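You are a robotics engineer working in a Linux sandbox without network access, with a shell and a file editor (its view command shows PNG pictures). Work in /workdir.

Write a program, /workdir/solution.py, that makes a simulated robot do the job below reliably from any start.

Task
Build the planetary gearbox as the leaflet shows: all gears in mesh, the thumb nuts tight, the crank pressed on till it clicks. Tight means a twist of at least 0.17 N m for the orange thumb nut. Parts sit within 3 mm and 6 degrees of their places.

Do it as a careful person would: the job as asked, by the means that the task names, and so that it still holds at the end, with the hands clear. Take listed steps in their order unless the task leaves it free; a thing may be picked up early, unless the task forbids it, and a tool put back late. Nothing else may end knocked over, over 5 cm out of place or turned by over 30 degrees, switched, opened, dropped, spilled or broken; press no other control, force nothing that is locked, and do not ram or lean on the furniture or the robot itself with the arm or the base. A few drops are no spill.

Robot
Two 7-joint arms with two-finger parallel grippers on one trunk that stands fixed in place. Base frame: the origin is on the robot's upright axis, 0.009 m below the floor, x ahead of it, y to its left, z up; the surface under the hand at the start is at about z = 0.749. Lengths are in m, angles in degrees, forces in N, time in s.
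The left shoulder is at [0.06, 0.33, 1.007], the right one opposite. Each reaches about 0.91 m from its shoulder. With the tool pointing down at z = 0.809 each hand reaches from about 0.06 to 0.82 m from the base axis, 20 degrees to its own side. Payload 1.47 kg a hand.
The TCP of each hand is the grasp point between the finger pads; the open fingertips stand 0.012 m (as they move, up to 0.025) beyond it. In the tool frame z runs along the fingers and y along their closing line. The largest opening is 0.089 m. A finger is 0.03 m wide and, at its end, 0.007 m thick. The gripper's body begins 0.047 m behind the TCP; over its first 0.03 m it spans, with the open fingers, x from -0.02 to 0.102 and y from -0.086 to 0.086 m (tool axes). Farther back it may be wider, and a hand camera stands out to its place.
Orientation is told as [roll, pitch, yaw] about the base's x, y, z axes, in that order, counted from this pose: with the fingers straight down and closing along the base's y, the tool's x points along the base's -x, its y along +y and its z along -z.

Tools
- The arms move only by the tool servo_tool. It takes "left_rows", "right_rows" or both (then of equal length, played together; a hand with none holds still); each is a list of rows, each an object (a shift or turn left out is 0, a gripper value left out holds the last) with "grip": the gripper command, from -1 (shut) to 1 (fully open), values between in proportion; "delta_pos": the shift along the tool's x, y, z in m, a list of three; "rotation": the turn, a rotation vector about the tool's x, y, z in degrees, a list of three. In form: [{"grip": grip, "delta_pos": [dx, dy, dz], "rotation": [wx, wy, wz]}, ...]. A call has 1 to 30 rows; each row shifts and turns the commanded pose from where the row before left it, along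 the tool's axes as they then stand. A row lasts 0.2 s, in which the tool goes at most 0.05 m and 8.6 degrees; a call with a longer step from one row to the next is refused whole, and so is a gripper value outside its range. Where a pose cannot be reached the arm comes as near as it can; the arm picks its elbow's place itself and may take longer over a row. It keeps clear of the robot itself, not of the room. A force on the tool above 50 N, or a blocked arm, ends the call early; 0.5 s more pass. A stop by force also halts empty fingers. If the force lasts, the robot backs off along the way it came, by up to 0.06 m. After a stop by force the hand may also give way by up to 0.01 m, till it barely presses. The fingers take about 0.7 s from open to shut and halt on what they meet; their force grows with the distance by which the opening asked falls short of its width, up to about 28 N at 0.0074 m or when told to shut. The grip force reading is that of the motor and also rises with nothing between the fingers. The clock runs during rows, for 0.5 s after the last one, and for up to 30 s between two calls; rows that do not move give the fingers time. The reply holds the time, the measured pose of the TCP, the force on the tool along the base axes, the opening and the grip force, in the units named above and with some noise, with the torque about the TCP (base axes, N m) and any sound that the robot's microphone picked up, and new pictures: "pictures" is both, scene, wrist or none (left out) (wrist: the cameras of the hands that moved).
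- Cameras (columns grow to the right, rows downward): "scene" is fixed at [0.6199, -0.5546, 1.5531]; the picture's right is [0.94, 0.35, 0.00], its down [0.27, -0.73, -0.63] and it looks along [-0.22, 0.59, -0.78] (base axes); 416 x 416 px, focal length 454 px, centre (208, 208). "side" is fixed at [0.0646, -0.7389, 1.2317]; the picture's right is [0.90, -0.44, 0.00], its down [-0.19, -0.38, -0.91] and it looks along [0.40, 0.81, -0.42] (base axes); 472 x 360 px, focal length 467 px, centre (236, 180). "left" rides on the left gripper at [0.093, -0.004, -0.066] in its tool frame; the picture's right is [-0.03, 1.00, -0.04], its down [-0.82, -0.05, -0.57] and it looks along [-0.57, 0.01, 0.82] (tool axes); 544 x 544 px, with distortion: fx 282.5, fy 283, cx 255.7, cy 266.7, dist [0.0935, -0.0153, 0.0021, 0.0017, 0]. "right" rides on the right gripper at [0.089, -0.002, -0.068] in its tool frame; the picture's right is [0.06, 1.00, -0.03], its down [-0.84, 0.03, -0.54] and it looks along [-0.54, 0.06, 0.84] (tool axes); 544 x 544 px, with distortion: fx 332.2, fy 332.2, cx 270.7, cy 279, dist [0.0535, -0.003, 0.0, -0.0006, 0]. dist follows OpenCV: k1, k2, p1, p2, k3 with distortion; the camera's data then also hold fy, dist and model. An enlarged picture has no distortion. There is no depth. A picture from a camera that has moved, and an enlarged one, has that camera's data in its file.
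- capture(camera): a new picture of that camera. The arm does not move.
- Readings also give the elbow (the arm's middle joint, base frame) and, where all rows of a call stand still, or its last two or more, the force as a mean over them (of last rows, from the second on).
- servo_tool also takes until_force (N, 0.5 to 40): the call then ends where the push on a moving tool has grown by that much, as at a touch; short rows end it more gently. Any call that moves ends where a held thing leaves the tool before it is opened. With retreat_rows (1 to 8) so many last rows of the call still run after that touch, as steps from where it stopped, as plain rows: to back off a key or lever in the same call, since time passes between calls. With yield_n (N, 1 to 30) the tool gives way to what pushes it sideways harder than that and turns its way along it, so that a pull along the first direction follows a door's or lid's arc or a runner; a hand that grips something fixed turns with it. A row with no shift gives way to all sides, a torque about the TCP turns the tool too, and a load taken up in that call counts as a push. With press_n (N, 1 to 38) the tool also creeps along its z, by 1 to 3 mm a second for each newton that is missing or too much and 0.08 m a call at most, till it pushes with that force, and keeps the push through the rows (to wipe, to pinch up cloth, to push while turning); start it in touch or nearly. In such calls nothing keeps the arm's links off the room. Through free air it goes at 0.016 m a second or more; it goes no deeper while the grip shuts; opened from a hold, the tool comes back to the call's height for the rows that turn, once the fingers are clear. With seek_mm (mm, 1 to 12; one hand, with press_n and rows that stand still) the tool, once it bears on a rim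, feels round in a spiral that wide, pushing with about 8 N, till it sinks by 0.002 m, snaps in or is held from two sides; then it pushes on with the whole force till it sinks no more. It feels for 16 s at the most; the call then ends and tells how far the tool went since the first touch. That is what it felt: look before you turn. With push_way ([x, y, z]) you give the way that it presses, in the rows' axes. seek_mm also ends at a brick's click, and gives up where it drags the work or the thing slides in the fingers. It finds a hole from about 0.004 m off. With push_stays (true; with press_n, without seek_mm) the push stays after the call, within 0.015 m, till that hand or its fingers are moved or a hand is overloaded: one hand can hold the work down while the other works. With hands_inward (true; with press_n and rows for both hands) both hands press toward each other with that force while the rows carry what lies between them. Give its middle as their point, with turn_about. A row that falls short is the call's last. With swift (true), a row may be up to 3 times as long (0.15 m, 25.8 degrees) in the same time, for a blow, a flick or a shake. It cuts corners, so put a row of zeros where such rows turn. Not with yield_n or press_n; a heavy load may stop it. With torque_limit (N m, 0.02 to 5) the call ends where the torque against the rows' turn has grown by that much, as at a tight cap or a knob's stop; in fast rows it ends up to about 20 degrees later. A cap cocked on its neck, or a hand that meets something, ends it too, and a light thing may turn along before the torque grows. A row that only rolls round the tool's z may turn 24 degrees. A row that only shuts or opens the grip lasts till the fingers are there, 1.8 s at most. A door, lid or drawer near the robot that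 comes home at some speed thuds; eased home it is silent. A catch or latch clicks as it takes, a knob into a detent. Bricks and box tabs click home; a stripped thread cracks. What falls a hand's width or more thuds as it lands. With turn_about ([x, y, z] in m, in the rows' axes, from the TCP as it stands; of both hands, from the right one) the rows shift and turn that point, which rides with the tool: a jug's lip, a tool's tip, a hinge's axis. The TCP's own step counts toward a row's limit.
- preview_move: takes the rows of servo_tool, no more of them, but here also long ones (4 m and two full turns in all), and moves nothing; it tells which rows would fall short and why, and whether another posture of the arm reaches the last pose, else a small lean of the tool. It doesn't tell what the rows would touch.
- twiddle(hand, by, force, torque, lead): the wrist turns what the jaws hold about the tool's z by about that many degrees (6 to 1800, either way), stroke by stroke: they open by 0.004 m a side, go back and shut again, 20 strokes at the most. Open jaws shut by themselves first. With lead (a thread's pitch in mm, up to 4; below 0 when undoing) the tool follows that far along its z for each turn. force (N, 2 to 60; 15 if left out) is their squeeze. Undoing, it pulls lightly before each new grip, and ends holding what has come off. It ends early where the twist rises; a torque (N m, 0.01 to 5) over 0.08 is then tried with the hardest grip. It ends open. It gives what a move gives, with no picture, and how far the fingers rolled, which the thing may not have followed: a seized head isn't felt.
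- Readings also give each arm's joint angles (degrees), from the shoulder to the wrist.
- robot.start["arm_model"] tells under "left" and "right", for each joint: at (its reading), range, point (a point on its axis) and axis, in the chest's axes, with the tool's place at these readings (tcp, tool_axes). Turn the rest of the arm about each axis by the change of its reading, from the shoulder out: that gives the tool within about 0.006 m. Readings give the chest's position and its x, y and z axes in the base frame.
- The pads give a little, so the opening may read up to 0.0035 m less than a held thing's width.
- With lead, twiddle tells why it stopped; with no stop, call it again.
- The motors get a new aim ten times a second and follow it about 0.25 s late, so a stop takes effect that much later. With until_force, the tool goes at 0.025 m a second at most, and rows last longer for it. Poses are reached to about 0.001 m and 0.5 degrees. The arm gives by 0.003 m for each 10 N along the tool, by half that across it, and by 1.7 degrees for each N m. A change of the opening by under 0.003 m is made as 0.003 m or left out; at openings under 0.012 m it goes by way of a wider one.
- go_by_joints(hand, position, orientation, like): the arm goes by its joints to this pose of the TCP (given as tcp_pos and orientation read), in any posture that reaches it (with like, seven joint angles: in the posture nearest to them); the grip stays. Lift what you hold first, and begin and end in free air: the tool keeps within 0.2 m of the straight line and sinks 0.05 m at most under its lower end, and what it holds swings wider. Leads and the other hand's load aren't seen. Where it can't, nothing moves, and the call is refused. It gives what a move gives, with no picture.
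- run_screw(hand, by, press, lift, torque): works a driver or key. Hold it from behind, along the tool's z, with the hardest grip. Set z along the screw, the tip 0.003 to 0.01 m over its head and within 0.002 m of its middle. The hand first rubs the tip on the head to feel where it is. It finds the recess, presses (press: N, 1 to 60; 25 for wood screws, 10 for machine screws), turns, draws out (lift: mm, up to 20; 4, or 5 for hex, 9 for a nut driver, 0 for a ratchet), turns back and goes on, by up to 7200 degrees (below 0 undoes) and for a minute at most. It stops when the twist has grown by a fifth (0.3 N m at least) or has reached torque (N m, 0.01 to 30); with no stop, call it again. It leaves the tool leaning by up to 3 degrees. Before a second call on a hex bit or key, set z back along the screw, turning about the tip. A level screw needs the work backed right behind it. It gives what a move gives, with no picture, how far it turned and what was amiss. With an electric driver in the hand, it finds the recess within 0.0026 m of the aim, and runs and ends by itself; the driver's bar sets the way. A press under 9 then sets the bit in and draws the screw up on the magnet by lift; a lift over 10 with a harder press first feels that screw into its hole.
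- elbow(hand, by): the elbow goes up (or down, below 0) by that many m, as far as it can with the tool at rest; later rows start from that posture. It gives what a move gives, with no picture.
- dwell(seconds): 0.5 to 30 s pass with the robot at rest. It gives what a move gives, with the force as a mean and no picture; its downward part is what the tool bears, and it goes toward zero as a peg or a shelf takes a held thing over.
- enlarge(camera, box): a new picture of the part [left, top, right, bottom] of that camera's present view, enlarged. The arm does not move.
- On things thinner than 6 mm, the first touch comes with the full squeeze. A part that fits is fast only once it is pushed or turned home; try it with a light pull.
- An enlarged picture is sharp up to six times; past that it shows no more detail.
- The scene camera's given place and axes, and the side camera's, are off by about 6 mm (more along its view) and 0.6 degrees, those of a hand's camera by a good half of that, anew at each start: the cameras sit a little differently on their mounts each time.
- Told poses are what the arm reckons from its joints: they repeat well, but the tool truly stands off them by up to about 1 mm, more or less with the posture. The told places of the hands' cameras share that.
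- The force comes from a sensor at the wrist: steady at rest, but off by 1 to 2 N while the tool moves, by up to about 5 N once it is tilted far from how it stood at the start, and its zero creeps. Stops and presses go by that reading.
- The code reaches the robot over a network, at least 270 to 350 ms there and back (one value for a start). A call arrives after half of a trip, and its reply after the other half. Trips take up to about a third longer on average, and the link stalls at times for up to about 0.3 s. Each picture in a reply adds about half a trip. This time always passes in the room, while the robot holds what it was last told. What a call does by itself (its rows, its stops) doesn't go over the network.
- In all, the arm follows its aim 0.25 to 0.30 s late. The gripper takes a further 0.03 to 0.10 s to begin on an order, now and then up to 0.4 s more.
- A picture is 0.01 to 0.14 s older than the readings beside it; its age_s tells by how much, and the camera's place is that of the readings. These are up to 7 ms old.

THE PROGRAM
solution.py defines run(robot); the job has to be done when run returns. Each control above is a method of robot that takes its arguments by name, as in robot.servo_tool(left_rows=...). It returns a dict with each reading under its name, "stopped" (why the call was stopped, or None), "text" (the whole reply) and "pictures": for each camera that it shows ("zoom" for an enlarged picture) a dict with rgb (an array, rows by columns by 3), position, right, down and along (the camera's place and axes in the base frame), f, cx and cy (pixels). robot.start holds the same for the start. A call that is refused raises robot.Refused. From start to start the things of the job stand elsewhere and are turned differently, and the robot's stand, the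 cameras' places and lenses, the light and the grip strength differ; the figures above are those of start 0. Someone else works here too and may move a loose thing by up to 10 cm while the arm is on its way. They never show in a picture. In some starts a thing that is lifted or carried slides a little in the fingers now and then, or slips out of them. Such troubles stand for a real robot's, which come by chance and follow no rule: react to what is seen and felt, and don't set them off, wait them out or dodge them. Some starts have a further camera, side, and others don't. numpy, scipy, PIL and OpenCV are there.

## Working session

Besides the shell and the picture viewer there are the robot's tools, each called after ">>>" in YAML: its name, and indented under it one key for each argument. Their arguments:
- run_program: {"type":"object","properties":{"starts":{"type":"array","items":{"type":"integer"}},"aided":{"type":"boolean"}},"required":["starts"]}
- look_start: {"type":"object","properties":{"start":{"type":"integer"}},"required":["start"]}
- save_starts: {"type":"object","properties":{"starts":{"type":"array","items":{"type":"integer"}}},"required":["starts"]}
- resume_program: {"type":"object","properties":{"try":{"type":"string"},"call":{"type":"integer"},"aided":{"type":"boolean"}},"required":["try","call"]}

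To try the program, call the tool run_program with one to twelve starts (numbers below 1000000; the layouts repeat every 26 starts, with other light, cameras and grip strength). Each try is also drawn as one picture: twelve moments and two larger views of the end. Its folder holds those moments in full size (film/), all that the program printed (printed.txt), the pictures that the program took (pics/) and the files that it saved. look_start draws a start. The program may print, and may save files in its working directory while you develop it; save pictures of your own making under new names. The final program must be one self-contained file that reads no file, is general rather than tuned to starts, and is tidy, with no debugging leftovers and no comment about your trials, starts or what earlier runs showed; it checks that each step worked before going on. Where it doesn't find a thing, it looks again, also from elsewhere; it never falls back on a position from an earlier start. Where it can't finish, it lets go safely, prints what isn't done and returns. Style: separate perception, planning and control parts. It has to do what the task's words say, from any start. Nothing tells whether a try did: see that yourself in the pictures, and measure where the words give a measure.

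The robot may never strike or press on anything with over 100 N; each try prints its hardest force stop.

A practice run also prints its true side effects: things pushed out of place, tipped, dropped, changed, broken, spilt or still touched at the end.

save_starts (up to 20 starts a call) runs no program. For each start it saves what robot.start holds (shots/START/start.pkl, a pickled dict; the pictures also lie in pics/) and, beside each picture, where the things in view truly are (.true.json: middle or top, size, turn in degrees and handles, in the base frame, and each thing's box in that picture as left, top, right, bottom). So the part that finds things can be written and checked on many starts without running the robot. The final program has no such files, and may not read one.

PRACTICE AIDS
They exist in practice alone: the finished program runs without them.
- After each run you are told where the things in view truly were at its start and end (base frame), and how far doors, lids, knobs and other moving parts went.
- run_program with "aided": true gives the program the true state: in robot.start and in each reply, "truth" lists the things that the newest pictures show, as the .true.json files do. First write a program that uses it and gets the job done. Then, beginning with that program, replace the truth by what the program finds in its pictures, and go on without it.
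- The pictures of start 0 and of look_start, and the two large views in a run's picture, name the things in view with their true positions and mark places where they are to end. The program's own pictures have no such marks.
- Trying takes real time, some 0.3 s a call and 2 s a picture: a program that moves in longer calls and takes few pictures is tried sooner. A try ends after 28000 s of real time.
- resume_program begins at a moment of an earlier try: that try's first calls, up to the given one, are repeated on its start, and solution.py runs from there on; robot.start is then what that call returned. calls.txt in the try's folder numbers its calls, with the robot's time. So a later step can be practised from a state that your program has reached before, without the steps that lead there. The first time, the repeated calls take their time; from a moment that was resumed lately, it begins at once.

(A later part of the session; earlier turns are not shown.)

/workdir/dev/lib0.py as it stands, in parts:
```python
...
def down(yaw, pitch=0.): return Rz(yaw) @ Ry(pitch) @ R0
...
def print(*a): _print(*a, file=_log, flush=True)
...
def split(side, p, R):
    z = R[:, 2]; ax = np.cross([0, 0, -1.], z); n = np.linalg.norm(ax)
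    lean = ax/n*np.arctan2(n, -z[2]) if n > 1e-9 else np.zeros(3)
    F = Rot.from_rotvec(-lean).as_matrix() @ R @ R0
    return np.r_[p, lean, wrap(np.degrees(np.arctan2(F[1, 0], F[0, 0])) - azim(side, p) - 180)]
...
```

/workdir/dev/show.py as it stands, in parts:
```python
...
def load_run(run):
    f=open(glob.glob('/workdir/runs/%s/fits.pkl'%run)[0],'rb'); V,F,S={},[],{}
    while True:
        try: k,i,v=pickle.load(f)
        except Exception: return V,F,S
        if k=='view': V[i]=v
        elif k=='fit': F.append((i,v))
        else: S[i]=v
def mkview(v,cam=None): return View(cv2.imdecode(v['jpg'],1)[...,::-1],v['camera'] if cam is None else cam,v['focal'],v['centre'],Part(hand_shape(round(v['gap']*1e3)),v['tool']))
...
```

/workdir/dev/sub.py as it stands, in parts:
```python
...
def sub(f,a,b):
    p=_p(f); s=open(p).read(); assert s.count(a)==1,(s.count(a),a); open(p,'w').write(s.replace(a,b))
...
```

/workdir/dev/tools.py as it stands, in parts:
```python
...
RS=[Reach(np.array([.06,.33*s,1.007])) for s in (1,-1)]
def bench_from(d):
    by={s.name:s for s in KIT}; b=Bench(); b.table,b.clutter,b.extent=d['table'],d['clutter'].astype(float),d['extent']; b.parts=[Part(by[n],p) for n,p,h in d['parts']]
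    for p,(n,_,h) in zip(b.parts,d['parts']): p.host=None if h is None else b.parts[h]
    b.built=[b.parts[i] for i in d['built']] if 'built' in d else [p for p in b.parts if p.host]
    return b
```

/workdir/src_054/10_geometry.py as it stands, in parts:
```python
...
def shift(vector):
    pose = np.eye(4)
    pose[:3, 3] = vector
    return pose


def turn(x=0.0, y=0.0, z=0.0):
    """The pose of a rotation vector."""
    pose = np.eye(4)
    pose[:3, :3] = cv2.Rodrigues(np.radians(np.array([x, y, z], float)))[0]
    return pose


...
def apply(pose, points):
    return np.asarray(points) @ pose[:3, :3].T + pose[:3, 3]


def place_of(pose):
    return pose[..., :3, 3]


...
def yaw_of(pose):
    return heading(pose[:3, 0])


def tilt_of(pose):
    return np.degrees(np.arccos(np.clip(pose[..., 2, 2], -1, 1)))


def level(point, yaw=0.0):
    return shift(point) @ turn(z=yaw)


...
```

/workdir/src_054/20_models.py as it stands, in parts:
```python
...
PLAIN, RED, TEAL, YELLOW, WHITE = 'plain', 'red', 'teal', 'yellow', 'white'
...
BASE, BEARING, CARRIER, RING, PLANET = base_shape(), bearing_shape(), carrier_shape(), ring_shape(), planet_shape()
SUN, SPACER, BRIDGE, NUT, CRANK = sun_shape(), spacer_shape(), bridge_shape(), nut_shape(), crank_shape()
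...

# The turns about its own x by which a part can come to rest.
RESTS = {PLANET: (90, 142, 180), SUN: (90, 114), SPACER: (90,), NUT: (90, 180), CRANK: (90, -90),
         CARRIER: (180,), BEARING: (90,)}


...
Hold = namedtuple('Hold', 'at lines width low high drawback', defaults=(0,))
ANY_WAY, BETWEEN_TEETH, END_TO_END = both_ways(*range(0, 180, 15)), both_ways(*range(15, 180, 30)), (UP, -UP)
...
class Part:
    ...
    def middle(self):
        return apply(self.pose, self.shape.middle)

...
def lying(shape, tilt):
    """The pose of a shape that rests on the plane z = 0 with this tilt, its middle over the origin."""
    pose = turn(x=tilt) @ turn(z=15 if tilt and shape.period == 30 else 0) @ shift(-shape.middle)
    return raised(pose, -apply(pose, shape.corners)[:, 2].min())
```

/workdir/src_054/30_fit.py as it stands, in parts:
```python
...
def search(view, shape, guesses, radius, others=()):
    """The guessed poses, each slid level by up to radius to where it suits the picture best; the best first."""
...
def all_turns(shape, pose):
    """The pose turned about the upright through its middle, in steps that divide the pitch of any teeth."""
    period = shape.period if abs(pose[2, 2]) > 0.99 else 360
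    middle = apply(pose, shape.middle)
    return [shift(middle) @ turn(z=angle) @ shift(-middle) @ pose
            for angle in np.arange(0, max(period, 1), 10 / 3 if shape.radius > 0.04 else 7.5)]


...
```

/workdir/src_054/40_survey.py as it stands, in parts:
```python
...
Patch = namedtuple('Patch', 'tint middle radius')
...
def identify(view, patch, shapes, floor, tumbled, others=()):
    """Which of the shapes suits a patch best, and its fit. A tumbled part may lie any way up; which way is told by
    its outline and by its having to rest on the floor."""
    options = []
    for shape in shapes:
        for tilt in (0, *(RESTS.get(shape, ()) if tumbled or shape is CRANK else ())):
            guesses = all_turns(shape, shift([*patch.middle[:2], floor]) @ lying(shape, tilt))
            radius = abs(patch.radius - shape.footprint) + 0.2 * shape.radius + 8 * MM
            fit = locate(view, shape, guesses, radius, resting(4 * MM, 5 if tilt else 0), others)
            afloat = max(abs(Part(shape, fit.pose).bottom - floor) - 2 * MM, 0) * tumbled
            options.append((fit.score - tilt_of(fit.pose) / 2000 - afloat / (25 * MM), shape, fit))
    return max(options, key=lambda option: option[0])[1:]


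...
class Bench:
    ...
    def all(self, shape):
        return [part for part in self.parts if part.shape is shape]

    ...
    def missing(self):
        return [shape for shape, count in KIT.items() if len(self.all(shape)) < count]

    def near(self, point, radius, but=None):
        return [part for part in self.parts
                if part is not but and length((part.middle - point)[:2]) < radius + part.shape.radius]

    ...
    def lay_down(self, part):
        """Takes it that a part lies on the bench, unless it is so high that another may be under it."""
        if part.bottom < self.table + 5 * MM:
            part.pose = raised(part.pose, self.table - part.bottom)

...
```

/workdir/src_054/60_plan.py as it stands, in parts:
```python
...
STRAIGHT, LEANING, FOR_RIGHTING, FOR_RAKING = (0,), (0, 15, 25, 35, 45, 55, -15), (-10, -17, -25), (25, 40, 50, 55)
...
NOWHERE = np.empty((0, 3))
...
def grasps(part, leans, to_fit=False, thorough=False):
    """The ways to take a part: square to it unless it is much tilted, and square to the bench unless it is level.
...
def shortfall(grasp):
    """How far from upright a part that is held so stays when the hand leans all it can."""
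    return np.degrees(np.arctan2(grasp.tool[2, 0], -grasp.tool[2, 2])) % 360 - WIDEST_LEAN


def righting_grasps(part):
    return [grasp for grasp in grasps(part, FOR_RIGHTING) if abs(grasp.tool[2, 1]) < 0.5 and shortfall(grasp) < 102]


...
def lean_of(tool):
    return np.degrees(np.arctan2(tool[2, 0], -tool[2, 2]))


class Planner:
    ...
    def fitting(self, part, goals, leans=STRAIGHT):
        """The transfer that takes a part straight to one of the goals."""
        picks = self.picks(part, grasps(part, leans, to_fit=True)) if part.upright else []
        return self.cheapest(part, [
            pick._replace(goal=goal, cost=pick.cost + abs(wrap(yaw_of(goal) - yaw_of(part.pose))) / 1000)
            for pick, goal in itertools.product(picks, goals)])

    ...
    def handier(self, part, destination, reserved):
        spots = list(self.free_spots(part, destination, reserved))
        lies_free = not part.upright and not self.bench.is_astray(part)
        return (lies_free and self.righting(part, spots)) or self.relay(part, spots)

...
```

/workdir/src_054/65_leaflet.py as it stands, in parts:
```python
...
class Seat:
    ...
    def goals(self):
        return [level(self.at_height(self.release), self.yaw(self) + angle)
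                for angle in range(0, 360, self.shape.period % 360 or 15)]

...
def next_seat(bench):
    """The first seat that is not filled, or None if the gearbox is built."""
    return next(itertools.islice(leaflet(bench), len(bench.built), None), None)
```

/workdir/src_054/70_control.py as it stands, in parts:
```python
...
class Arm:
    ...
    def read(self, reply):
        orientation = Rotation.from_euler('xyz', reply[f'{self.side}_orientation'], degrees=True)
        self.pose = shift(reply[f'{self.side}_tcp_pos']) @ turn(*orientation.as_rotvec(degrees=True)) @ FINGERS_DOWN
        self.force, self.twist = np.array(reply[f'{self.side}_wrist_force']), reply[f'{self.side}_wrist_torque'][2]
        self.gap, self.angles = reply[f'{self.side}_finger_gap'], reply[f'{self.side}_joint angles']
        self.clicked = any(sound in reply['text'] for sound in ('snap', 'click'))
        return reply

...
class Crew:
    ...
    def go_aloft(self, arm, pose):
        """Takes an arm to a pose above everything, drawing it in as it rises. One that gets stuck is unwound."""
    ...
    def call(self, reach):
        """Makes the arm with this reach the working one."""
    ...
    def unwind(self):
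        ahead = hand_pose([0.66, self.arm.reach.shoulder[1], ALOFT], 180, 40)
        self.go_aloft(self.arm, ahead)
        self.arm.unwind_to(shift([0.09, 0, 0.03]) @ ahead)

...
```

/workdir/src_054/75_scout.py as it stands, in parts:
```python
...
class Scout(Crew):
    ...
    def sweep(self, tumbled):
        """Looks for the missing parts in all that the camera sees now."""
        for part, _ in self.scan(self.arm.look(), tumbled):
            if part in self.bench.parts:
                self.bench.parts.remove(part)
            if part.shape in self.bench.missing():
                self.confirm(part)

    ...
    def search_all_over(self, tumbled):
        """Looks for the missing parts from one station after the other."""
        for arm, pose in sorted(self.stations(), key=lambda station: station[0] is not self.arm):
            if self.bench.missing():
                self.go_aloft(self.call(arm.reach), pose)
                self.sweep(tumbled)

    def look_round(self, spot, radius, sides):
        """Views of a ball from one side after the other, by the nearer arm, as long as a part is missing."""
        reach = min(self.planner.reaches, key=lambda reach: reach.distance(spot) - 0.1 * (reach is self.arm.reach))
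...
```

```bash
cd /workdir && sed -n 168,300p src/20_models.py; cat dev/dry.py; ls dev
```

```text
def both_ways(*headings):
    return [toward(angle + half_turn) for half_turn in (0, 180) for angle in headings]


# Where the jaws can shut on a thing: the middle between them, the directions of their closing line, the width, and
# the span of heights that the pads may touch. A hold with a drawback serves only for moving a part about.
Hold = namedtuple('Hold', 'at lines width low high drawback', defaults=(0,))
ANY_WAY, BETWEEN_TEETH, END_TO_END = both_ways(*range(0, 180, 15)), both_ways(*range(15, 180, 30)), (UP, -UP)
AXIS = (0, 0)
HOLDS = {
    BASE: [Hold(AXIS, ANY_WAY, 7.6, 20, 38)],
    BEARING: [Hold(AXIS, ANY_WAY, 22, 1.6, 7), Hold(AXIS, END_TO_END, 7, 3.5, 3.5, 1)],
    CARRIER: [Hold(polar(33, angle), both_ways(angle + 90), 20, 2, 9.4) for angle in THIRDS],
    RING: [Hold(polar(56.5, lug + angle), both_ways(lug + angle), 13, low, 24)
           for lug in THIRDS for angle in (30, 40, 60, 80, 90) for low in (12.5, 19)],
    PLANET: [Hold(AXIS, ANY_WAY, 18, 17.6, 25), Hold(AXIS, BETWEEN_TEETH, 40, 2, 14, 0.1),
             Hold(AXIS, END_TO_END, 25, 12.5, 12.5, 1)],
    SUN: [Hold(AXIS, ANY_WAY, 16, 19.8, 27.8), Hold(AXIS, BETWEEN_TEETH, 40, 2, 16, 0.1),
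          Hold(AXIS, ANY_WAY, 7.6, 32, 52, 1)],
    SPACER: [Hold(AXIS, ANY_WAY, 15, 4, 18), Hold(AXIS, ANY_WAY, 15, 8, 18), Hold(AXIS, END_TO_END, 18, 9, 9, 1)],
    BRIDGE: [Hold(polar(34, angle), both_ways(angle + 90), 18, 1.8, 9.2) for angle in THIRDS],
    NUT: [Hold(AXIS, BETWEEN_TEETH, 24.3, 4, 12), Hold(AXIS, ANY_WAY, 24.6, 4, 12, 0.3),
          Hold(AXIS, END_TO_END, 13, 6.5, 6.5, 1)],
    CRANK: [Hold(AXIS, both_ways(90), 20, 3, 14), Hold((17.75, 0), both_ways(0), 55.5, 1.6, 14, 0.1),
            Hold((38, 0), ANY_WAY, 14.2, 15, 28, 2), Hold(AXIS, END_TO_END, 14, 7, 7, 1)],
}
RING_LUGS = [Hold(polar(STUD_CIRCLE, lug), both_ways(lug + 90), 18, 2, 24) for lug in THIRDS]

FULL_GAP, LETTING_GO = 0.089, 0.007


def fingertip(gap):
    """How far the fingertips stand beyond the TCP at this opening; they swing on 55 mm links."""
    return np.sqrt(0.055 ** 2 - (gap / 2 - 0.009) ** 2) - 0.0298


@lru_cache(maxsize=None)
def hand_boxes(gap):
    """The hand as boxes in the tool frame, each as its lowest and highest corner."""
    pad, tip = gap / 2 / MM, fingertip(gap) / MM
    finger = [((-15, pad, tip - 48), (15, pad + 7, tip)),
              ((-12, pad + 7, tip - 48), (12, pad + 14, tip - 12.5)),
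              ((-13, pad + 2, tip - 56), (13, pad + 27, tip - 39)),
              ((-13, pad + 2, -70), (13, 63 + 0.55 * pad, tip - 56))]
    mirrored = [((x0, -y1, z0), (x1, -y0, z1)) for (x0, y0, z0), (x1, y1, z1) in finger]
    body = [((-22, -52, -78), (33, 52, -36)), ((-57, -52, -125), (40, 52, -78)),
            ((-42, -55, -200), (42, 55, -125)), ((33, -8, -125), (90, 8, -85)), ((72, -17, -102), (116, 17, -58))]
    return np.array(finger + mirrored + body) * MM


@lru_cache(maxsize=None)
def hand_shape(gap_mm):
    return Shape('hand', PLAIN, 360, [Solid(PLAIN, box_corners([box]) / MM) for box in hand_boxes(gap_mm * MM)[:9]])


class Part:
    """A thing as last seen. Once it is built in, host is the thing that it rides on."""

    def __init__(self, shape, pose):
        self.shape, self.pose, self.host = shape, pose, None

    @property
    def middle(self):
        return apply(self.pose, self.shape.middle)

    @property
    def cloud(self):
        return apply(self.pose, self.shape.cloud)

    @property
    def bottom(self):
        return apply(self.pose, self.shape.corners)[:, 2].min()

    @property
    def upright(self):
        return tilt_of(self.pose) < 25

    def clashes_with(self, other):
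        """Whether this part would be in much the same place as another."""
        points = apply(inverse(other.pose), self.cloud)
        outside = [(points @ solid.faces[:, :3].T + solid.faces[:, 3]).max(axis=1) for solid in other.shape.solids]
        return (np.mean(np.min(outside, axis=0) < -1 * MM) > 0.1
                or length(other.middle - self.middle) < 0.8 * min(self.shape.height, 15 * MM))


def lying(shape, tilt):
    """The pose of a shape that rests on the plane z = 0 with this tilt, its middle over the origin."""
    pose = turn(x=tilt) @ turn(z=15 if tilt and shape.period == 30 else 0) @ shift(-shape.middle)
    return raised(pose, -apply(pose, shape.corners)[:, 2].min())


"""planning only: dry.py RUN"""
exec(open('/workdir/dev/st.py').read())
for f in sorted(glob.glob('/workdir/src/[78]*.py')): exec(open(f).read())
import time,sys
np.set_printoptions(precision=3,suppress=True,linewidth=200)
def dry(b,P,verbose=True):
    J=Builder.__new__(Builder); J.bench,J.planner=b,P; J.seat=next_seat(b); T0=[time.time()]; n=[0]
    class A: reach=P.reaches[0]
    J.arm=A
    def say(*a):
        n[0]+=1
        if verbose: print(*a,'%.1fs'%(time.time()-T0[0]))
        T0[0]=time.time()
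    def d(part,t): return part.shape.name,part.middle[:2],'LR'[t.reach is not P.reaches[0]],'lean %.0f c%.1f w%.0f'%(lean_of(part.pose@t.grasp.tool),t.cost,t.grasp.width*1e3),place_of(t.goal)[:2]
    def shift_part(part,t):
        say('shift',*d(part,t)); b.put(part,t.goal)
        if tilt_of(t.goal)<45: part.pose=level([*place_of(part.pose)[:2],b.table],yaw_of(part.pose))
    def rake(ring,h):
        say('RAKE',h.part.shape.name,h.part.middle[:2],*d(ring,h.transfer),h.pull,place_of(h.transfer.grasp.tool),'gc%.2f'%h.transfer.grasp.cost,[p.shape.name for p in P.in_the_way(h.ground,h.part,ring)]); h.part.pose=shift(h.pull*.95)@h.part.pose
    J.shift_part,J.rake,J.free_hand,J.pick=shift_part,rake,lambda:0,lambda *a:0
    J.draw_base_near(); J.gather()
    if verbose: plot(b)
    while J.seat:
        part,t=J.fetch(J.seat); part.pose=t.goal; b.settle(part,J.seat); J.seat=next_seat(b)
    return n[0]
if __name__=='__main__':
    V,F,S=load_run(sys.argv[1]); b=bench_from(S[min(S)]); print('done',dry(b,Planner(b,RS)))
B
D
J
L
P
R
R2
S
T
c1.py
c2.py
c3.py
cal0.pkl
cranks.py
dry.py
dryall.py
e1.py
e2.py
e3.py
e4.py
exp_nuts.py
exp_track.py
f1.py
f2.py
far.py
g1.py
g2.py
g3.py
g4.py
g5.py
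g6.py
g7.py
hook.py
i1.py
lib0.py
lint.py
m1.py
meas.py
meas2.py
meas3.py
mk.py
mont.py
opt.py
p1.py
s1.py
s2.py
show.py
st.py
stands.py
sub.py
t1.py
tools.py
x1.py
x2.py
x3.py
x4.py
x40.py
x41.py
x_reach.py
x_startup.py
xlib.py
```

```bash
cd /workdir && cat dev/hook.py | head -105; cat dev/st.py | head -60; cat dev/sub.py; grep -n "Shape('" src/20_models.py | cut -c1-110
```

```text
# ======== development hook ========
import pickle, time, os, sys, traceback, builtins, base64, zlib
np.set_printoptions(precision=1, suppress=True, linewidth=220)
_log = open('log.txt', 'w'); _S = dict(calls=0, clock=0, views=0, job=None, t0=time.time(), seat=0)
def log(*a): builtins.print('%d/%.0f' % (_S['calls'], _S['clock']), *a, file=_log, flush=True)
def P_(p): return '(%.1f %.1f %.1f y%.1f t%.1f)' % (*(place_of(p)[:2] * 1e3), (p[2, 3] - (_S['job'].bench.table or 0)) * 1e3, yaw_of(p), min(tilt_of(p), 180 - tilt_of(p)))
def wrap_robot(robot):
    for name in ('servo_tool', 'enlarge', 'capture', 'twiddle', 'dwell', 'preview_move', 'go_by_joints', 'elbow'):
        def make(name, f):
            def g(**k):
                r = f(**k); _S['calls'] += 1; _S['clock'] = r.get('clock', _S['clock'])
                if name == 'enlarge': _S['pic'] = r['pictures']['zoom']; _S['truth'] = r.get('truth'); return r
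                side = k.get('hand') or ('left' if 'left_rows' in k else 'right')
                extra = [l for l in r['text'].split('\n') if l and not l.startswith(('left_', 'right_', 'chest', 'clock')) and 'joints allow' not in l]
                extra = [l.replace('the force on the tool changed by as much as was asked; the commanded pose now lies on the row\'s line, as far along as the tool got', 'TOUCH') for l in extra]
                if side + '_tcp_pos' in r:
                    log('    ', name[:5], side[0], len(k.get(side + '_rows', [])), {a: b for a, b in k.items() if 'rows' not in a and a != 'hand'} or '',
                        (np.array(r[side + '_tcp_pos']) - [0, 0, getattr(getattr(_S['job'],'bench',None),'table',0) or 0]) * 1e3, np.array(r[side + '_orientation']), 'F', np.array(r[side + '_wrist_force']), 'T%.2f' % r[side + '_wrist_torque'][2], 'gap%.1f' % (r[side + '_finger_gap'] * 1e3), *extra, 'J', *np.round(r[side + '_joint angles']).astype(int))
                return r
            return g
        setattr(robot, name, make(name, getattr(robot, name)))
def traced(owner, name, show=None, before=None):
    f = getattr(owner, name) if owner else globals()[name]
    def g(*a, **k):
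        if before: before(*a, **k)
        r = f(*a, **k)
        if show: show(r, *a, **k)
        return r
    if owner: setattr(owner, name, g)
    else: globals()[name] = g
_fits = open('fits.pkl', 'wb')
def _looked(v, arm, *a, **k):
    _S['views'] += 1; v.id = _S['calls']
    pickle.dump(('view', v.id, dict(jpg=cv2.imencode('.jpg', _S['pic']['rgb'][..., ::-1], [1, 95, cv2.IMWRITE_JPEG_SAMPLING_FACTOR, 0x111111])[1], camera=v.camera, focal=v.focal, centre=v.centre + .5, tool=arm.pose, gap=arm.gap, side=arm.side, truth=_S['truth'], table=_S['job'].bench.table)), _fits); _fits.flush()
def _refined(r, views, shape, pose, spread, prior=None, axes=None, others=(), radius=None):
    if sys._getframe(2).f_code.co_name in ('<genexpr>', 'locate') and _S.get('in_locate'): return
    _note(r, views, shape, pose, others)
def _note(r, views, shape, pose, others):
    log('  fit', [v.id for v in views], shape.name, P_(r.pose), 'd', (place_of(r.pose) - place_of(pose)) * 1e3, 'dy%.1f' % wrap(yaw_of(r.pose) - yaw_of(pose), shape.period or 1e-3), 's%.2f' % r.score)
    pickle.dump(('fit', [v.id for v in views], dict(shape=shape.name, pose=r.pose, guess=pose, score=r.score, cameras=[v.camera for v in views], others=[(o.shape.name, o.pose) for o in others])), _fits); _fits.flush()
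def _located(r, view, shape, guesses, radius, spread, others=()):
    _S['in_locate'] = False; _note(r, [view], shape, guesses[0], others)
traced(Arm, 'look', _looked); traced(None, 'refine', _refined); traced(None, 'locate', _located, lambda *a, **k: _S.update(in_locate=True))
traced(None, 'calibrate', lambda r, v, p: log('CAL', len(v), place_of(r[0]) * 1e3, np.round(turn_of(r[0]), 2).tolist(), np.round(r[1] * 1e3, 2).tolist(), 'scatter %.2f' % r[2]))
def _desc(x):
    if isinstance(x, Part): return x.shape.name + P_(x.pose)
    if isinstance(x, Seat): return 'seat:' + x.shape.name + str((x.point - [0, 0, x.bench.table]) * 1e3)
    if isinstance(x, Transfer): return 'T(%s c%.1f open%.0f goal%s)' % ('L' if x.reach.shoulder[1] > 0 else 'R', x.cost, x.opening * 1e3, P_(x.goal))
    if isinstance(x, np.ndarray) and x.shape == (4, 4): return P_(x)
    return x.name if isinstance(x, Shape) else '%.4f' % x if isinstance(x, float) else getattr(x, 'side', '') if '<' in str(x) else str(x)[:40]
for _c in Builder.__mro__[:-1]:
    for _n, _f in list(vars(_c).items()):
        if callable(_f) and _n not in ('__init__', 'go', 'go_aloft', 'refit', 'stations', 'call', 'go_to_look', 'fail', 'neighbours', 'sight', 'persist', 'free_hand', 'find_gears', 'advance', 'scan', 'fasten', 'sweep'):
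            traced(_c, _n, None, lambda self, *a, _n=_n, **k: log(_n.upper(), *map(_desc, a)))
traced(Bench, 'settle', None, lambda b, p, s: log('SEATED', p.shape.name, (place_of(p.pose) - s.point) * 1e3, 't%.1f' % tilt_of(p.pose)))
traced(Arm, 'sink', lambda r, *a, **k: log('SUNK %.1f' % (r * 1e3)))
Setback.__init__ = lambda self, *a: (log('SETBACK', *a), Exception.__init__(self, *a))[1]
def _dump(job):
    b = job.bench
    return dict(table=b.table, clutter=b.clutter.astype(np.float16), extent=b.extent, parts=[(p.shape.name, p.pose, b.parts.index(p.host) if p.host else None) for p in b.parts],
                arms=[(a.mount, a.mount_error, a.table, a.aim, a.load and (b.parts.index(a.load.part), a.load.held, a.load.width)) for a in job.arms], arm=job.arms.index(job.arm), built=[b.parts.index(p) for p in b.built], seat=_S['seat'], start=_S['start'])
def checkpoint(job, *a):
    job.arm.robot.dwell(seconds=0.5)
    pickle.dump(('state', _S['calls'], _dump(job)), _fits); _fits.flush(); log('CHECKPOINT', _S['calls'], 'seat', _S['seat'], 'wall %.0f' % (time.time() - _S['t0']))
def _restore(job, d):
    b = job.bench; by = {s.name: s for s in KIT}
    b.table, b.clutter, b.extent = d['table'], d['clutter'].astype(float), d['extent']; b.parts = [Part(by[n], p) for n, p, h in d['parts']]
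    for p, (n, _, h) in zip(b.parts, d['parts']): p.host = None if h is None else b.parts[h]
    order = lambda p: (p.pose[2, 3] > b.table + .058, [BEARING, CARRIER, None, RING, PLANET, SUN, SPACER, BRIDGE, NUT, CRANK].index(None if p.host.shape is CARRIER else p.shape), b.parts.index(p.host))
    b.built = [b.parts[i] for i in d['built']] if 'built' in d else sorted((p for p in b.parts if p.host), key=order)
    for a, v in zip(job.arms, d['arms']):
        m, a.mount_error, a.table, a.aim, l = v; a.mounts = [m]; a.load = l and Load(b.parts[l[0]], *l[1:])
    job.arm = job.arms[d['arm']]
_init = Builder.__init__
def _init2(self, robot): _S['job'] = self; _init(self, robot)
Builder.__init__ = _init2
_persist = Builder.persist
def _persist2(self, step):
    if step.__name__ in ('advance',):
        _S['seat'] = len(self.bench.built); checkpoint(self)
        if _S['seat'] >= STOP: raise SystemExit
        if 'experiment' in globals(): experiment(self)
    return _persist(self, step)
Builder.persist = _persist2
_run = run
def run(robot):
    wrap_robot(robot)
    if STATE:
        d = _S['state'] = pickle.loads(zlib.decompress(base64.b64decode(STATE))); _S['calls'] = d['calls']
        pics = {k: dict(p, rgb=np.zeros((544, 544, 3), np.uint8)) for k, p in d['start']['pictures'].items()}
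        robot.start = {**d['start'], **robot.start, 'pictures': pics}
        Builder.survey = lambda self: _restore(self, d); Builder.draw_base_near = lambda self: None
    _S['start'] = dict(robot.start, pictures={k: dict(p, rgb=None) for k, p in robot.start['pictures'].items()}, truth=None, text='')
    try: _run(robot)
    except SystemExit: pass
    except Exception: log(traceback.format_exc()); builtins.print('CRASH', traceback.format_exc()[-300:])
    log('END wall %.0f' % (time.time() - _S['t0']))
exec(open('/workdir/dev/show.py').read().split("if __name__")[0])
def state(run,call=None):
    V,F,S=load_run(run); d=S[call or max(S)]; b=bench_from(d); return b,Planner(b,RS),V,F
def plot(b,extra=(),out='/workdir/v/a.png',k=700):
    im=np.full((int(1.05*k),int(1.8*k),3),255,np.uint8); px=lambda p:(int((0.9-p[1])*k),int((1.2-p[0])*k))
    for p in b.clutter[np.argsort(b.clutter[:,2])]: c=int(max(0,220-(p[2]-b.table)*1200)); cv2.circle(im,px(p),4,(c,c,c),-1)
    for q in b.parts:
        for p in q.cloud[::3]: cv2.circle(im,px(p),1,{RED:(0,0,255),TEAL:(160,160,0),YELLOW:(0,190,220),WHITE:(255,150,150),PLAIN:(60,60,60)}[q.shape.tint],-1)
    for p in extra: cv2.circle(im,px(p),3,(0,200,0),-1)
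    cv2.imwrite(out,im); return im
import glob
def _p(f): return glob.glob('/workdir/src/%s*'%f)[0] if '/' not in f else f
def sub(f,a,b):
    p=_p(f); s=open(p).read(); assert s.count(a)==1,(s.count(a),a); open(p,'w').write(s.replace(a,b))
def between(f,a,b,new):
    """replaces from a up to (not including) b"""
    p=_p(f); s=open(p).read(); assert s.count(a)==1,(s.count(a),a); i=s.index(a); j=s.index(b,i+1) if b else len(s); open(p,'w').write(s[:i]+new+s[j:])
85:    return Shape('gearbox base', PLAIN, 120, solids,
92:    return Shape('bearing', RED, 0, [turned(PLAIN, [(10.6, 0), (11, 0.4), (11, 6.6), (10.6, 7)])], circles)
100:    return Shape('planet carrier', WHITE, 120, solids, [Circle(5.4, 9.4, WHITE, -1), Circle(12, 0, WHITE, 
111:    return Shape('ring gear', TEAL, 120, solids, [Circle(3.4, 24, TEAL, -1, at=at) for at in lugs])
115:    return Shape('planet gear', YELLOW, 30, gear_body(YELLOW, 0) + [turned(YELLOW, [(9, 16), (9, 24.6), (8
122:    return Shape('sun gear', RED, 30, gear_body(RED, 1.8) + solids, [Circle(2.6, 56.2)])
128:    return Shape('spacer', WHITE, 0, [turned(PLAIN, [(7.1, 0), (7.5, 0.4), (7.5, 17.6), (7.1, 18)])], circ
135:    return Shape('bridge', TEAL, 120, solids, [Circle(11.2, 9.2)] + [Circle(3.4, 9.2, at=at) for at in end
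142:    return Shape('thumb nut', RED, 30, solids + [spoke(RED, angle, lobe) for angle in range(0, 360, 30)],
150:    return Shape('crank', RED, 360, solids, [Circle(5.1, 0, facing=-1)])
222:    return Shape('hand', PLAIN, 360, [Solid(PLAIN, box_corners([box]) / MM) for box in hand_boxes(gap_mm *
```

```bash
cd /workdir && python3 - <<'E'
import glob,re,collections
pk=[]
for d in sorted(glob.glob('runs/05[0-5]_*/log.txt')+glob.glob('runs/04[89]_*/log.txt')):
    cur=None
    for l in open(d):
        if 'PRESS_HOME' in l: cur=[]; c=l.split('/')[0]
        elif cur is not None and 'servo' in l:
            cur.append(float(re.search(r'F \[([^\]]*)\]',l)[1].split()[2]))
        elif cur is not None and 'INSPECT' in l:
            pk.append((max(cur),d[5:17],c,[round(x) for x in cur[2:]])); cur=None
pk.sort(reverse=True); print(len(pk)); 
for p in pk[:10]: print(p)
print(sorted(collections.Counter(int(p[0]) for p in pk).items()))
E
grep -hE "force" runs/05*/log.txt runs/04[5-9]*/log.txt | grep -v "until_force" | cut -c1-260 | head
```

```text
296
(61.1, '052_start16/', '356', [0, 4, 9, 18, 20, 25, 30, 36, 61, 0])
(42.4, '051_start107', '215', [1, 7, 13, 19, 17, 25, 25, 24, 24, 25, 24, 31, 36, 39, 42, 0])
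(41.7, '052_start113', '197', [0, 6, 9, 14, 17, 16, 16, 16, 16, 18, 25, 31, 36, 38, 42, 0])
(41.6, '048_start56/', '516', [0, 8, 14, 23, 30, 36, 42, 0])
(41.6, '048_start52/', '548', [0, 6, 12, 14, 20, 24, 24, 25, 24, 28, 35, 39, 38, 42, 0])
(41.5, '048_start56/', '264', [0, 7, 12, 19, 22, 23, 30, 37, 39, 42, 0])
(41.4, '053_start115', '575', [0, 6, 11, 17, 24, 30, 34, 39, 41, -1])
(41.3, '053_start123', '177', [1, 7, 13, 18, 19, 25, 29, 29, 27, 28, 28, 29, 36, 38, 41, 0])
(41.3, '051_start109', '241', [0, 6, 11, 14, 19, 20, 26, 32, 37, 39, 41, 0])
(41.3, '048_start63/', '565', [4, 6, 13, 19, 26, 33, 36, 38, 41, 0])
[(0, 1), (1, 1), (12, 1), (13, 1), (14, 4), (15, 2), (16, 3), (17, 5), (18, 4), (19, 3), (20, 2), (21, 4), (22, 4), (23, 2), (24, 1), (25, 3), (26, 4), (28, 3), (34, 1), (35, 2), (37, 1), (39, 146), (40, 79), (41, 17), (42, 1), (61, 1)]
357/598      servo r 1  [ 514.7 -116.2   55.9] [-0.2 -0.4 79.8] F [-1.   0.2  3.3] T-0.01 gap9.2 stops so far: 1, the hardest at 50 N stopped in row 1 (right hand): the force on the tool passed its limit at 50 N (the readings are from after the stop); the comm
328/547      servo l 1  [522.2 -59.9  55.4] [-0.4  0.3 46.5] F [-0.2 -0.4  1.9] T-0.03 gap10.9 stops so far: 1, the hardest at 50 N stopped in row 1 (left hand): the force on the tool passed its limit at 50 N (the readings are from after the stop); the command
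```

```bash
cd /workdir && W=190 dev/L 052_16 356 372 "servo|PRESS"; for f in $(grep -l "passed its limit" runs/05*/log.txt runs/04[5-9]*/log.txt); do echo $f; grep -B9 -A3 "passed its limit" $f | sed -E 's/ +/ /g' | cut -c1-150; done
```

```text
356 l 1 [639.1 237.5 50.2] [0. -0.2 136.5] F [-0.3 0.5 -0.3] g28.8
356 PRESS_HOME bearing(639.0 237.1 23.9 y-118.6 t0.3) seat:bearing[638.5 237. 24.6] (639.0 237.1 50.7 y-43.7 t0.0)
357 l 2 [639.2 237.2 63.5] [0. -0.1 136.5] F [-0.1 0.1 -0.4] g28.8
358 l 2 [638.9 237. 63.3] [0. -0.2 136.5] F [-0.2 0.1 -0.7] g11.5
359 l 7 uf2.2 [639.1 236.9 55.9] [0. -0.2 136.4] F [-0.3 0.6 0.1] g11.5 @7: TOUCH
360 l 1 [639.1 237. 55.7] [-0.2 0.1 136.4] F [-1.1 0.3 4.3] g11.5
361 l 1 [639. 237.3 55.7] [-0.1 0.6 136.4] F [-1.9 0.2 8.9] g12.0
362 l 1 [639.2 237.7 55.7] [-0.4 0.2 135.9] F [-4.2 1.6 17.9] g12.0
363 l 1 [639.1 238.1 55.3] [-0.2 0.3 136.4] F [-2.4 1.8 19.7] T-0.05 g12.0
364 l 1 [639. 238. 55.2] [-0.3 0.5 136.4] F [-3.4 1.8 25.] T-0.05 g12.0
365 l 1 [639.1 238. 55.2] [-0.1 0.4 136.4] F [-2.8 2.7 30.1] g12.0
366 l 1 [639.2 237.9 55.] [-0.2 0.1 136.5] F [-4.2 2.9 36.2] T-0.05 g12.5
367 l 1 [639.1 237.8 55.2] [-0.4 0.4 136.2] F [-13.4 6. 61.1] g11.3
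368 l 7 [649.5 237.3 96.4] [-1.4 1.8 136.2] F [-0.3 0. -0.5] g14.9
370 l 3 [597.8 274.3 131.5] [-0.2 0.1 136.2] F [-0.3 0.4 -0.2] g14.9
runs/052_start113/log.txt
348/586 servo r 2 [ 513.7 -115.4 67.1] [ 0.2 -0.1 79.5] F [-0.8 0. -0.8] T-0.02 gap28.8 J 84 38 -64 118 44 53 96
349/588 servo r 2 [ 513.9 -115.4 67.3] [ 0.2 -0.1 79.5] F [-0.8 0. -0.9] T-0.01 gap11.6 J 84 38 -64 118 44 53 96
350/590 servo r 9 {'until_force': 2.2} [ 513.8 -115.7 63.4] [ 0.2 -0.1 79.6] F [-0.6 0.3 -0.2] T-0.01 gap11.6 stopped in row 5 (right hand): TOUCH J 8
351/591 servo r 1 [ 513.2 -115.8 61.9] [-0.5 -0.2 80. ] F [-0.3 0. 4.3] T-0.02 gap11.6 J 84 38 -63 118 45 51 95
352/592 servo r 1 [ 513.4 -115.4 60.9] [-0.3 0.1 79.4] F [-1.1 -0.5 9.6] T-0.01 gap11.6 J 84 39 -63 118 45 52 96
353/593 servo r 1 [ 513.5 -115.5 58.6] [-0.2 -0.2 79.8] F [-0.8 0. 11.8] T-0.02 gap11.6 J 83 39 -63 118 45 52 95
354/594 servo r 1 [ 513.4 -115.4 55.6] [-0.3 -0.3 79.8] F [-0.1 -0.2 13.1] T-0.02 gap11.6 J 83 39 -62 118 46 51 94
355/595 servo r 1 [ 513.9 -115.6 55.2] [ 0.3 -0.3 79.7] F [-3.9 -1.3 21.5] T0.02 gap12.0 J 82 39 -62 118 46 52 94
356/596 servo r 1 [ 513.7 -115.4 55.1] [-0.2 0. 79.6] F [-3.1 -0.9 28.3] T0.02 gap12.0 J 83 39 -62 118 46 51 95
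357/598 servo r 1 [ 514.7 -116.2 55.9] [-0.2 -0.4 79.8] F [-1. 0.2 3.3] T-0.01 gap9.2 stops so far: 1, the hardest at 50 N stopped in row 1 (right han
358/599 servo r 3 [ 512.7 -114.4 67.1] [ 0. 0.2 79.8] F [-1. 0.3 -1.2] T-0.02 gap15.3 stops so far: 1, the hardest at 50 N J 84 38 -64 118 43 52 96
358/599 INSPECT bearing(513.2 -115.0 24.6 y19.7 t0.3)
360/601 servo r 3 [523.5 -65.6 128.6] [ 0. 0.3 79.7] F [-0.4 -0.2 -0.6] T-0.01 gap15.3 stops so far: 1, the hardest at 50 N J 86 36 -66 108 38 62 105
runs/048_start66/log.txt
319/535 servo l 2 [521.2 -58.5 63.2] [ 0. 0. 46.7] F [-0.4 0.1 -0.5] T-0.02 gap11.7 J 58 38 -22 93 16 52 -103
320/538 servo l 7 {'until_force': 2.2} [521.7 -58.8 55.4] [ 0. 0. 46.7] F [-0.3 0.1 0.1] T-0.02 gap11.7 stopped in row 7 (left hand): TOUCH J 57 38 -2
321/539 servo l 1 [521.4 -58.8 55.3] [-0.3 -0.1 46.8] F [0.3 0.9 4.2] T-0.01 gap11.7 J 58 38 -21 94 17 51 -103
322/540 servo l 1 [521.5 -59.2 55.3] [-0.4 0.1 46.4] F [-1.7 1.3 11.1] T0.00 gap11.7 J 57 38 -21 94 17 51 -104
323/541 servo l 1 [521.2 -59.2 55.3] [-0.5 -0.2 46.4] F [-1.2 0.1 13.5] T-0.01 gap11.7 J 58 38 -21 94 16 50 -104
324/542 servo l 1 [521. -59.6 55. ] [-0.2 0. 46.4] F [-3.1 -0.1 19.9] T0.02 gap12.1 J 57 38 -21 94 16 51 -104
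325/543 servo l 1 [521. -59.5 54.8] [-0.7 0. 46.4] F [-2.3 0.4 24.3] T0.01 gap12.1 J 57 38 -21 94 17 50 -104
326/544 servo l 1 [521.3 -59.7 54.8] [-0.4 0.1 46.8] F [-2.8 0.4 29.4] T0.02 gap12.1 J 57 38 -21 94 17 51 -103
327/545 servo l 1 [521. -60. 54.9] [-0.5 -0.3 46.8] F [-2.4 0.4 34.2] T0.02 gap12.5 J 57 38 -21 94 16 50 -103
328/547 servo l 1 [522.2 -59.9 55.4] [-0.4 0.3 46.5] F [-0.2 -0.4 1.9] T-0.03 gap10.9 stops so far: 1, the hardest at 50 N stopped in row 1 (left hand
329/548 servo l 3 [521.1 -59. 66.4] [-0.1 0. 46.5] F [-0.3 0.1 -0.4] T-0.02 gap14.8 stops so far: 1, the hardest at 50 N J 57 37 -20 94 15 52 -103
329/548 INSPECT bearing(521.4 -59.1 24.6 y16.7 t0.1)
331/550 servo l 3 [556.2 -13.7 127.4] [ 0.2 0.1 46.4] F [-0.4 -0.5 -0.5] T-0.02 gap14.8 stops so far: 1, the hardest at 50 N J 52 32 -21 90 13 60 -107
```

```bash
cd /workdir && python3 - <<'E'
import itertools
for r in ('052_start113','054_start205','054_start207','054_start211'):
    C=[(int(l.split()[0]),float(l.split()[1]),l.split()[3]) for l in open(f'runs/{r}/calls.txt')]
    D=[(b[0],round(b[1]-a[1],1),b[2]) for a,b in zip(C,C[1:])]
    print(r)
    for k,g in itertools.groupby(D,key=lambda d:d[2]):
        g=list(g); t=[d[1] for d in g]
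        if k=='servo_tool' and 11<len(g)<40 and sum(x<1.35 for x in t[-8:])>=4: print('  ',g[-1][0],t[-9:])
E
```

```text
052_start113
   215 [1.1, 1.1, 1.1, 1.0, 1.1, 1.0, 1.2, 1.0, 3.1]
   294 [1.1, 1.0, 1.1, 1.1, 1.0, 1.1, 1.7, 1.0, 3.8]
   327 [1.0, 1.1, 1.1, 1.0, 1.1, 1.1, 1.0, 1.0, 3.2]
   358 [1.8, 1.0, 1.1, 1.1, 1.0, 1.1, 1.1, 1.7, 1.6]
   625 [1.0, 1.1, 1.1, 1.1, 1.0, 1.1, 1.1, 1.0, 2.8]
   674 [1.7, 1.0, 1.1, 1.0, 1.1, 1.1, 1.0, 1.1, 1.3]
   815 [1.1, 1.1, 1.0, 1.1, 1.1, 1.0, 1.1, 1.0, 1.3]
054_start205
   179 [1.2, 1.1, 1.1, 1.1, 1.1, 1.0, 1.1, 1.1, 3.2]
   196 [4.4, 1.1, 1.1, 1.0, 1.1, 1.1, 1.1, 1.8, 1.4]
   245 [1.1, 1.0, 1.2, 1.0, 1.1, 1.1, 1.1, 1.1, 3.2]
   274 [1.2, 1.1, 1.0, 1.1, 1.2, 1.0, 1.1, 1.1, 3.1]
   307 [1.1, 1.1, 1.0, 1.2, 1.0, 1.1, 1.1, 1.1, 3.2]
   841 [1.0, 1.1, 1.1, 1.1, 1.1, 1.1, 1.1, 1.1, 3.3]
   890 [1.2, 1.1, 1.1, 1.1, 1.1, 1.0, 1.1, 1.1, 1.3]
   942 [1.1, 1.1, 1.1, 1.1, 1.0, 1.2, 1.1, 1.1, 1.3]
   1002 [1.1, 1.1, 1.1, 1.0, 1.1, 1.0, 1.1, 1.1, 1.2]
054_start207
   236 [1.1, 1.0, 1.0, 1.0, 1.1, 1.0, 1.0, 1.0, 3.3]
   286 [1.0, 1.1, 1.0, 1.0, 1.0, 1.0, 1.1, 1.0, 3.4]
   319 [1.0, 1.1, 1.0, 1.0, 1.0, 1.1, 1.0, 1.0, 3.3]
   355 [1.0, 1.0, 1.0, 1.0, 1.2, 1.5, 1.6, 1.5, 3.6]
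   603 [1.0, 1.1, 1.0, 1.0, 1.0, 1.1, 1.0, 1.0, 2.9]
   650 [1.0, 1.1, 1.0, 1.0, 1.1, 1.0, 1.0, 1.0, 1.3]
   725 [1.1, 1.0, 1.0, 1.0, 1.1, 1.0, 1.0, 1.0, 1.3]
   778 [1.0, 1.0, 1.0, 1.1, 1.0, 1.0, 1.0, 1.1, 1.2]
054_start211
   282 [1.1, 1.1, 1.1, 1.1, 1.1, 1.1, 1.1, 1.8, 3.4]
   342 [1.1, 1.1, 1.1, 1.1, 1.1, 1.1, 1.2, 1.1, 3.6]
   370 [2.0, 2.4, 1.1, 1.2, 1.1, 1.1, 1.1, 1.7, 1.8]
   403 [1.1, 1.1, 1.0, 1.2, 1.1, 1.1, 1.1, 1.1, 3.5]
   652 [3.6, 1.4, 1.0, 1.1, 1.1, 1.1, 1.1, 1.1, 3.5]
   701 [1.1, 1.1, 1.1, 1.2, 1.1, 1.1, 1.0, 1.1, 1.3]
   768 [1.2, 1.1, 1.0, 1.3, 1.1, 1.1, 1.1, 1.1, 1.5]
   827 [1.1, 1.1, 1.1, 1.1, 1.1, 1.1, 1.1, 1.1, 1.3]
   879 [1.3, 1.5, 2.0, 1.1, 1.1, 1.2, 1.1, 1.1, 3.3]
```

```bash
cd /workdir && python3 - <<'E'
exec(open('/workdir/dev/sub.py').read())
sub('20','''# The turns about its own x by which a part can come to rest.
RESTS = {PLANET: (90, 142, 180), SUN: (90, 114), SPACER: (90,), NUT: (90, 180), CRANK: (90, -90),
         CARRIER: (180,), BEARING: (90,)}
''','''# The ways in which a part can come to rest: a tilt, and the turn about its own axis that brings the right side down.
RESTS = {PLANET: [(90, 15), (142, 15), (180, 15)], SUN: [(90, 15), (114, 15)], NUT: [(90, 15), (180, 15)],
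         CRANK: [(90, 0), (90, 180), (160, 90)], SPACER: [(90, 0)], CARRIER: [(180, 0)], BEARING: [(90, 0)]}
''')
sub('20','''def lying(shape, tilt):
    """The pose of a shape that rests on the plane z = 0 with this tilt, its middle over the origin."""
    pose = turn(x=tilt) @ turn(z=15 if tilt and shape.period == 30 else 0) @ shift(-shape.middle)
''','''def lying(shape, tilt, spin):
    """The pose of a shape that rests on the plane z = 0 in one of its ways, its middle over the origin."""
    pose = turn(x=tilt) @ turn(z=spin) @ shift(-shape.middle)
''')
sub('20','''            Hold((38, 0), ANY_WAY, 14.2, 15, 28, 2), Hold(AXIS, END_TO_END, 14, 7, 7, 1)],
''','''            Hold((38, 0), ANY_WAY, 14.2, 15, 28, 2), Hold(AXIS, END_TO_END, 14, 7, 7, 1),
            Hold((17.65, 0), HUB_TO_KNOB, 61, 13.7, 13.7, 1.5)],
''')
sub('20','''AXIS = (0, 0)
''','''HUB_TO_KNOB = [turn(y=angle)[:3, 0] for angle in (-20, 160)]  # level when the crank lies upside down
AXIS = (0, 0)
''')
sub('40','''        for tilt in (0, *(RESTS.get(shape, ()) if tumbled or shape is CRANK else ())):
            guesses = all_turns(shape, shift([*patch.middle[:2], floor]) @ lying(shape, tilt))
''','''        for tilt, spin in ((0, 0), *(RESTS.get(shape, ()) if tumbled or shape is CRANK else ())):
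            guesses = all_turns(shape, shift([*patch.middle[:2], floor]) @ lying(shape, tilt, spin))
''')
sub('75','''            if self.bench.missing():
                self.go_aloft(self.call(arm.reach), pose)
                self.sweep(tumbled)
''','''            if self.bench.missing():
                if self.call(arm.reach).is_wound_up:
                    self.unwind()
                self.go_aloft(arm, pose)
                self.sweep(tumbled)
''')
E
cat > dev/u1.py <<'E'
exec(open('/workdir/dev/st.py').read())
np.set_printoptions(precision=3,suppress=True,linewidth=200)
p=lying(CRANK,160,90); c=apply(p,CRANK.corners)
print('hub low',c[CRANK.corners[:,0]<0.015,2].min(),'knob low',c[CRANK.corners[:,0]>0.025,2].min(), np.array(HUB_TO_KNOB)@p[:3,:3].T)
V,F,S=load_run('055_start211'); print(sorted(S)[-4:])
b=bench_from(S[max(S)]); P=Planner(b,RS)
cr=b.all(CRANK)[0]; b.parts.remove(cr)
print(type(V[886]))
for i in (886,890,894,897,902,905,909,912):
    v=V[i] if isinstance(V[i],View) else mkview(V[i])
    sh,fit=identify(v,Patch(RED,np.array([0.534,-0.138,b.table+.01]),0.034),[CRANK],b.table,True,b.near(np.array([0.534,-0.138,0]),0.1))
    print(i,place_of(fit.pose)*1e3,'tilt %.0f s%.2f'%(tilt_of(fit.pose),fit.score))
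    if i==890: cr.pose=fit.pose
b.parts.append(cr); b.lay_down(cr); seat=next_seat(b)
for _ in range(4):
    if P.fitting(cr,seat.goals()): print('FIT'); break
    t=P.handier(cr,seat.point,NOWHERE)
    if not t: print('none'); break
    print('LR'[t.reach is not P.reaches[0]],'c%.1f w%.0f lean %.0f -> %.0f tilt %.0f'%(t.cost,t.grasp.width*1e3,lean_of(cr.pose@t.grasp.tool),lean_of(t.goal@t.grasp.tool),tilt_of(t.goal)),place_of(t.goal))
    cr.pose=t.goal
    if tilt_of(t.goal)<45: cr.pose=level([*place_of(cr.pose)[:2],b.table],yaw_of(cr.pose))
    b.lay_down(cr)
E
grep -n "^def " dev/show.py; python3 dev/u1.py
```

```text
4:def load_run(run):
12:def mkview(v,cam=None): return View(cv2.imdecode(v['jpg'],1)[...,::-1],v['camera'] if cam is None else cam,v['focal'],v['centre'],Part(hand_shape(round(v['gap']*1e3)),v['tool']))
13:def oth(f): return [Part(BY[n],p) for n,p in f['others']]
14:def picture(V,F,i,tag=''):
hub low 0.00033277195982485755 knob low 0.0 [[ 0. -1.  0.]
 [-0.  1. -0.]]
[688, 738, 790, 841]
<class 'dict'>
886 [ 530.421 -116.937  760.221] tilt 160 s0.68
890 [ 530.161 -117.391  759.905] tilt 159 s0.81
894 [ 529.556 -117.105  760.753] tilt 160 s0.78
897 [ 531.451 -116.66   755.122] tilt 155 s0.77
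902 [ 528.697 -117.777  758.81 ] tilt 160 s0.87
905 [ 528.825 -117.572  760.762] tilt 159 s0.76
909 [ 549.257 -150.213  754.284] tilt 90 s0.39
912 [ 528.707 -117.971  758.086] tilt 160 s0.59
R c5.8 w20 lean -17 -> 57 tilt 85 [ 0.567 -0.183  0.753]
R c0.8 w20 lean -0 -> -0 tilt 85 [ 0.517 -0.243  0.753]
R c2.0 w20 lean -10 -> 57 tilt 18 [ 0.572 -0.218  0.746]
FIT
```

```bash
cd /workdir && python3 - <<'E'
exec(open('/workdir/dev/sub.py').read())
sub('60','''    return [grasp for grasp in grasps(part, FOR_RIGHTING) if abs(grasp.tool[2, 1]) < 0.5 and shortfall(grasp) < 102]
''','''    """The grasps by which a part can be turned upright or on to its side. The crank would not stay on its end."""
    return [grasp for grasp in grasps(part, FOR_RIGHTING) if abs(grasp.tool[2, 1]) < 0.5
            and shortfall(grasp) < (45 if part.shape is CRANK and abs(grasp.tool[0, 1]) < 0.8 else 102)]
''')
E
cat >> dev/u1.py <<'E'
for yaw in range(0,360,45):
  for xy in ((0.45,-0.25),(0.62,0.12)):
    cr.pose=level([*xy,b.table],yaw)@lying(CRANK,160,90); out=[]
    for _ in range(6):
        if P.fitting(cr,seat.goals()): out.append('FIT'); break
        t=P.handier(cr,seat.point,NOWHERE)
        if not t: out.append('none'); break
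        out.append('w%.0f t%.0f'%(t.grasp.width*1e3,tilt_of(t.goal))); cr.pose=t.goal
        if tilt_of(t.goal)<45: cr.pose=level([*place_of(cr.pose)[:2],b.table],yaw_of(cr.pose))
        b.lay_down(cr)
    print(yaw,xy,out)
E
python3 dev/u1.py | tail -21
```

```text
912 [ 528.707 -117.971  758.086] tilt 160 s0.59
L c2.2 w20 lean -0 -> -0 tilt 159 [ 0.353 -0.219  0.76 ]
L c10.7 w61 lean -25 -> 57 tilt 100 [ 0.405 -0.222  0.76 ]
R c3.1 w56 lean -10 -> 57 tilt 33 [ 0.53  -0.224  0.748]
FIT
0 (0.45, -0.25) ['w61 t98', 'w56 t31', 'FIT']
0 (0.62, 0.12) ['w20 t160', 'w61 t98', 'w56 t31', 'FIT']
45 (0.45, -0.25) ['w61 t98', 'w56 t31', 'FIT']
45 (0.62, 0.12) ['w61 t98', 'w56 t31', 'FIT']
90 (0.45, -0.25) ['w61 t98', 'w56 t31', 'FIT']
90 (0.62, 0.12) ['w61 t98', 'w56 t31', 'FIT']
135 (0.45, -0.25) ['w61 t98', 'w56 t31', 'FIT']
135 (0.62, 0.12) ['w20 t160', 'w61 t98', 'w56 t31', 'FIT']
180 (0.45, -0.25) ['w61 t98', 'w56 t31', 'FIT']
180 (0.62, 0.12) ['w20 t160', 'w61 t98', 'w56 t31', 'FIT']
225 (0.45, -0.25) ['w61 t98', 'w56 t31', 'FIT']
225 (0.62, 0.12) ['w61 t98', 'w56 t31', 'FIT']
270 (0.45, -0.25) ['w61 t98', 'w56 t31', 'FIT']
270 (0.62, 0.12) ['w61 t98', 'w56 t31', 'FIT']
315 (0.45, -0.25) ['w61 t98', 'w56 t31', 'FIT']
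315 (0.62, 0.12) ['w20 t160', 'w61 t98', 'w56 t31', 'FIT']
```

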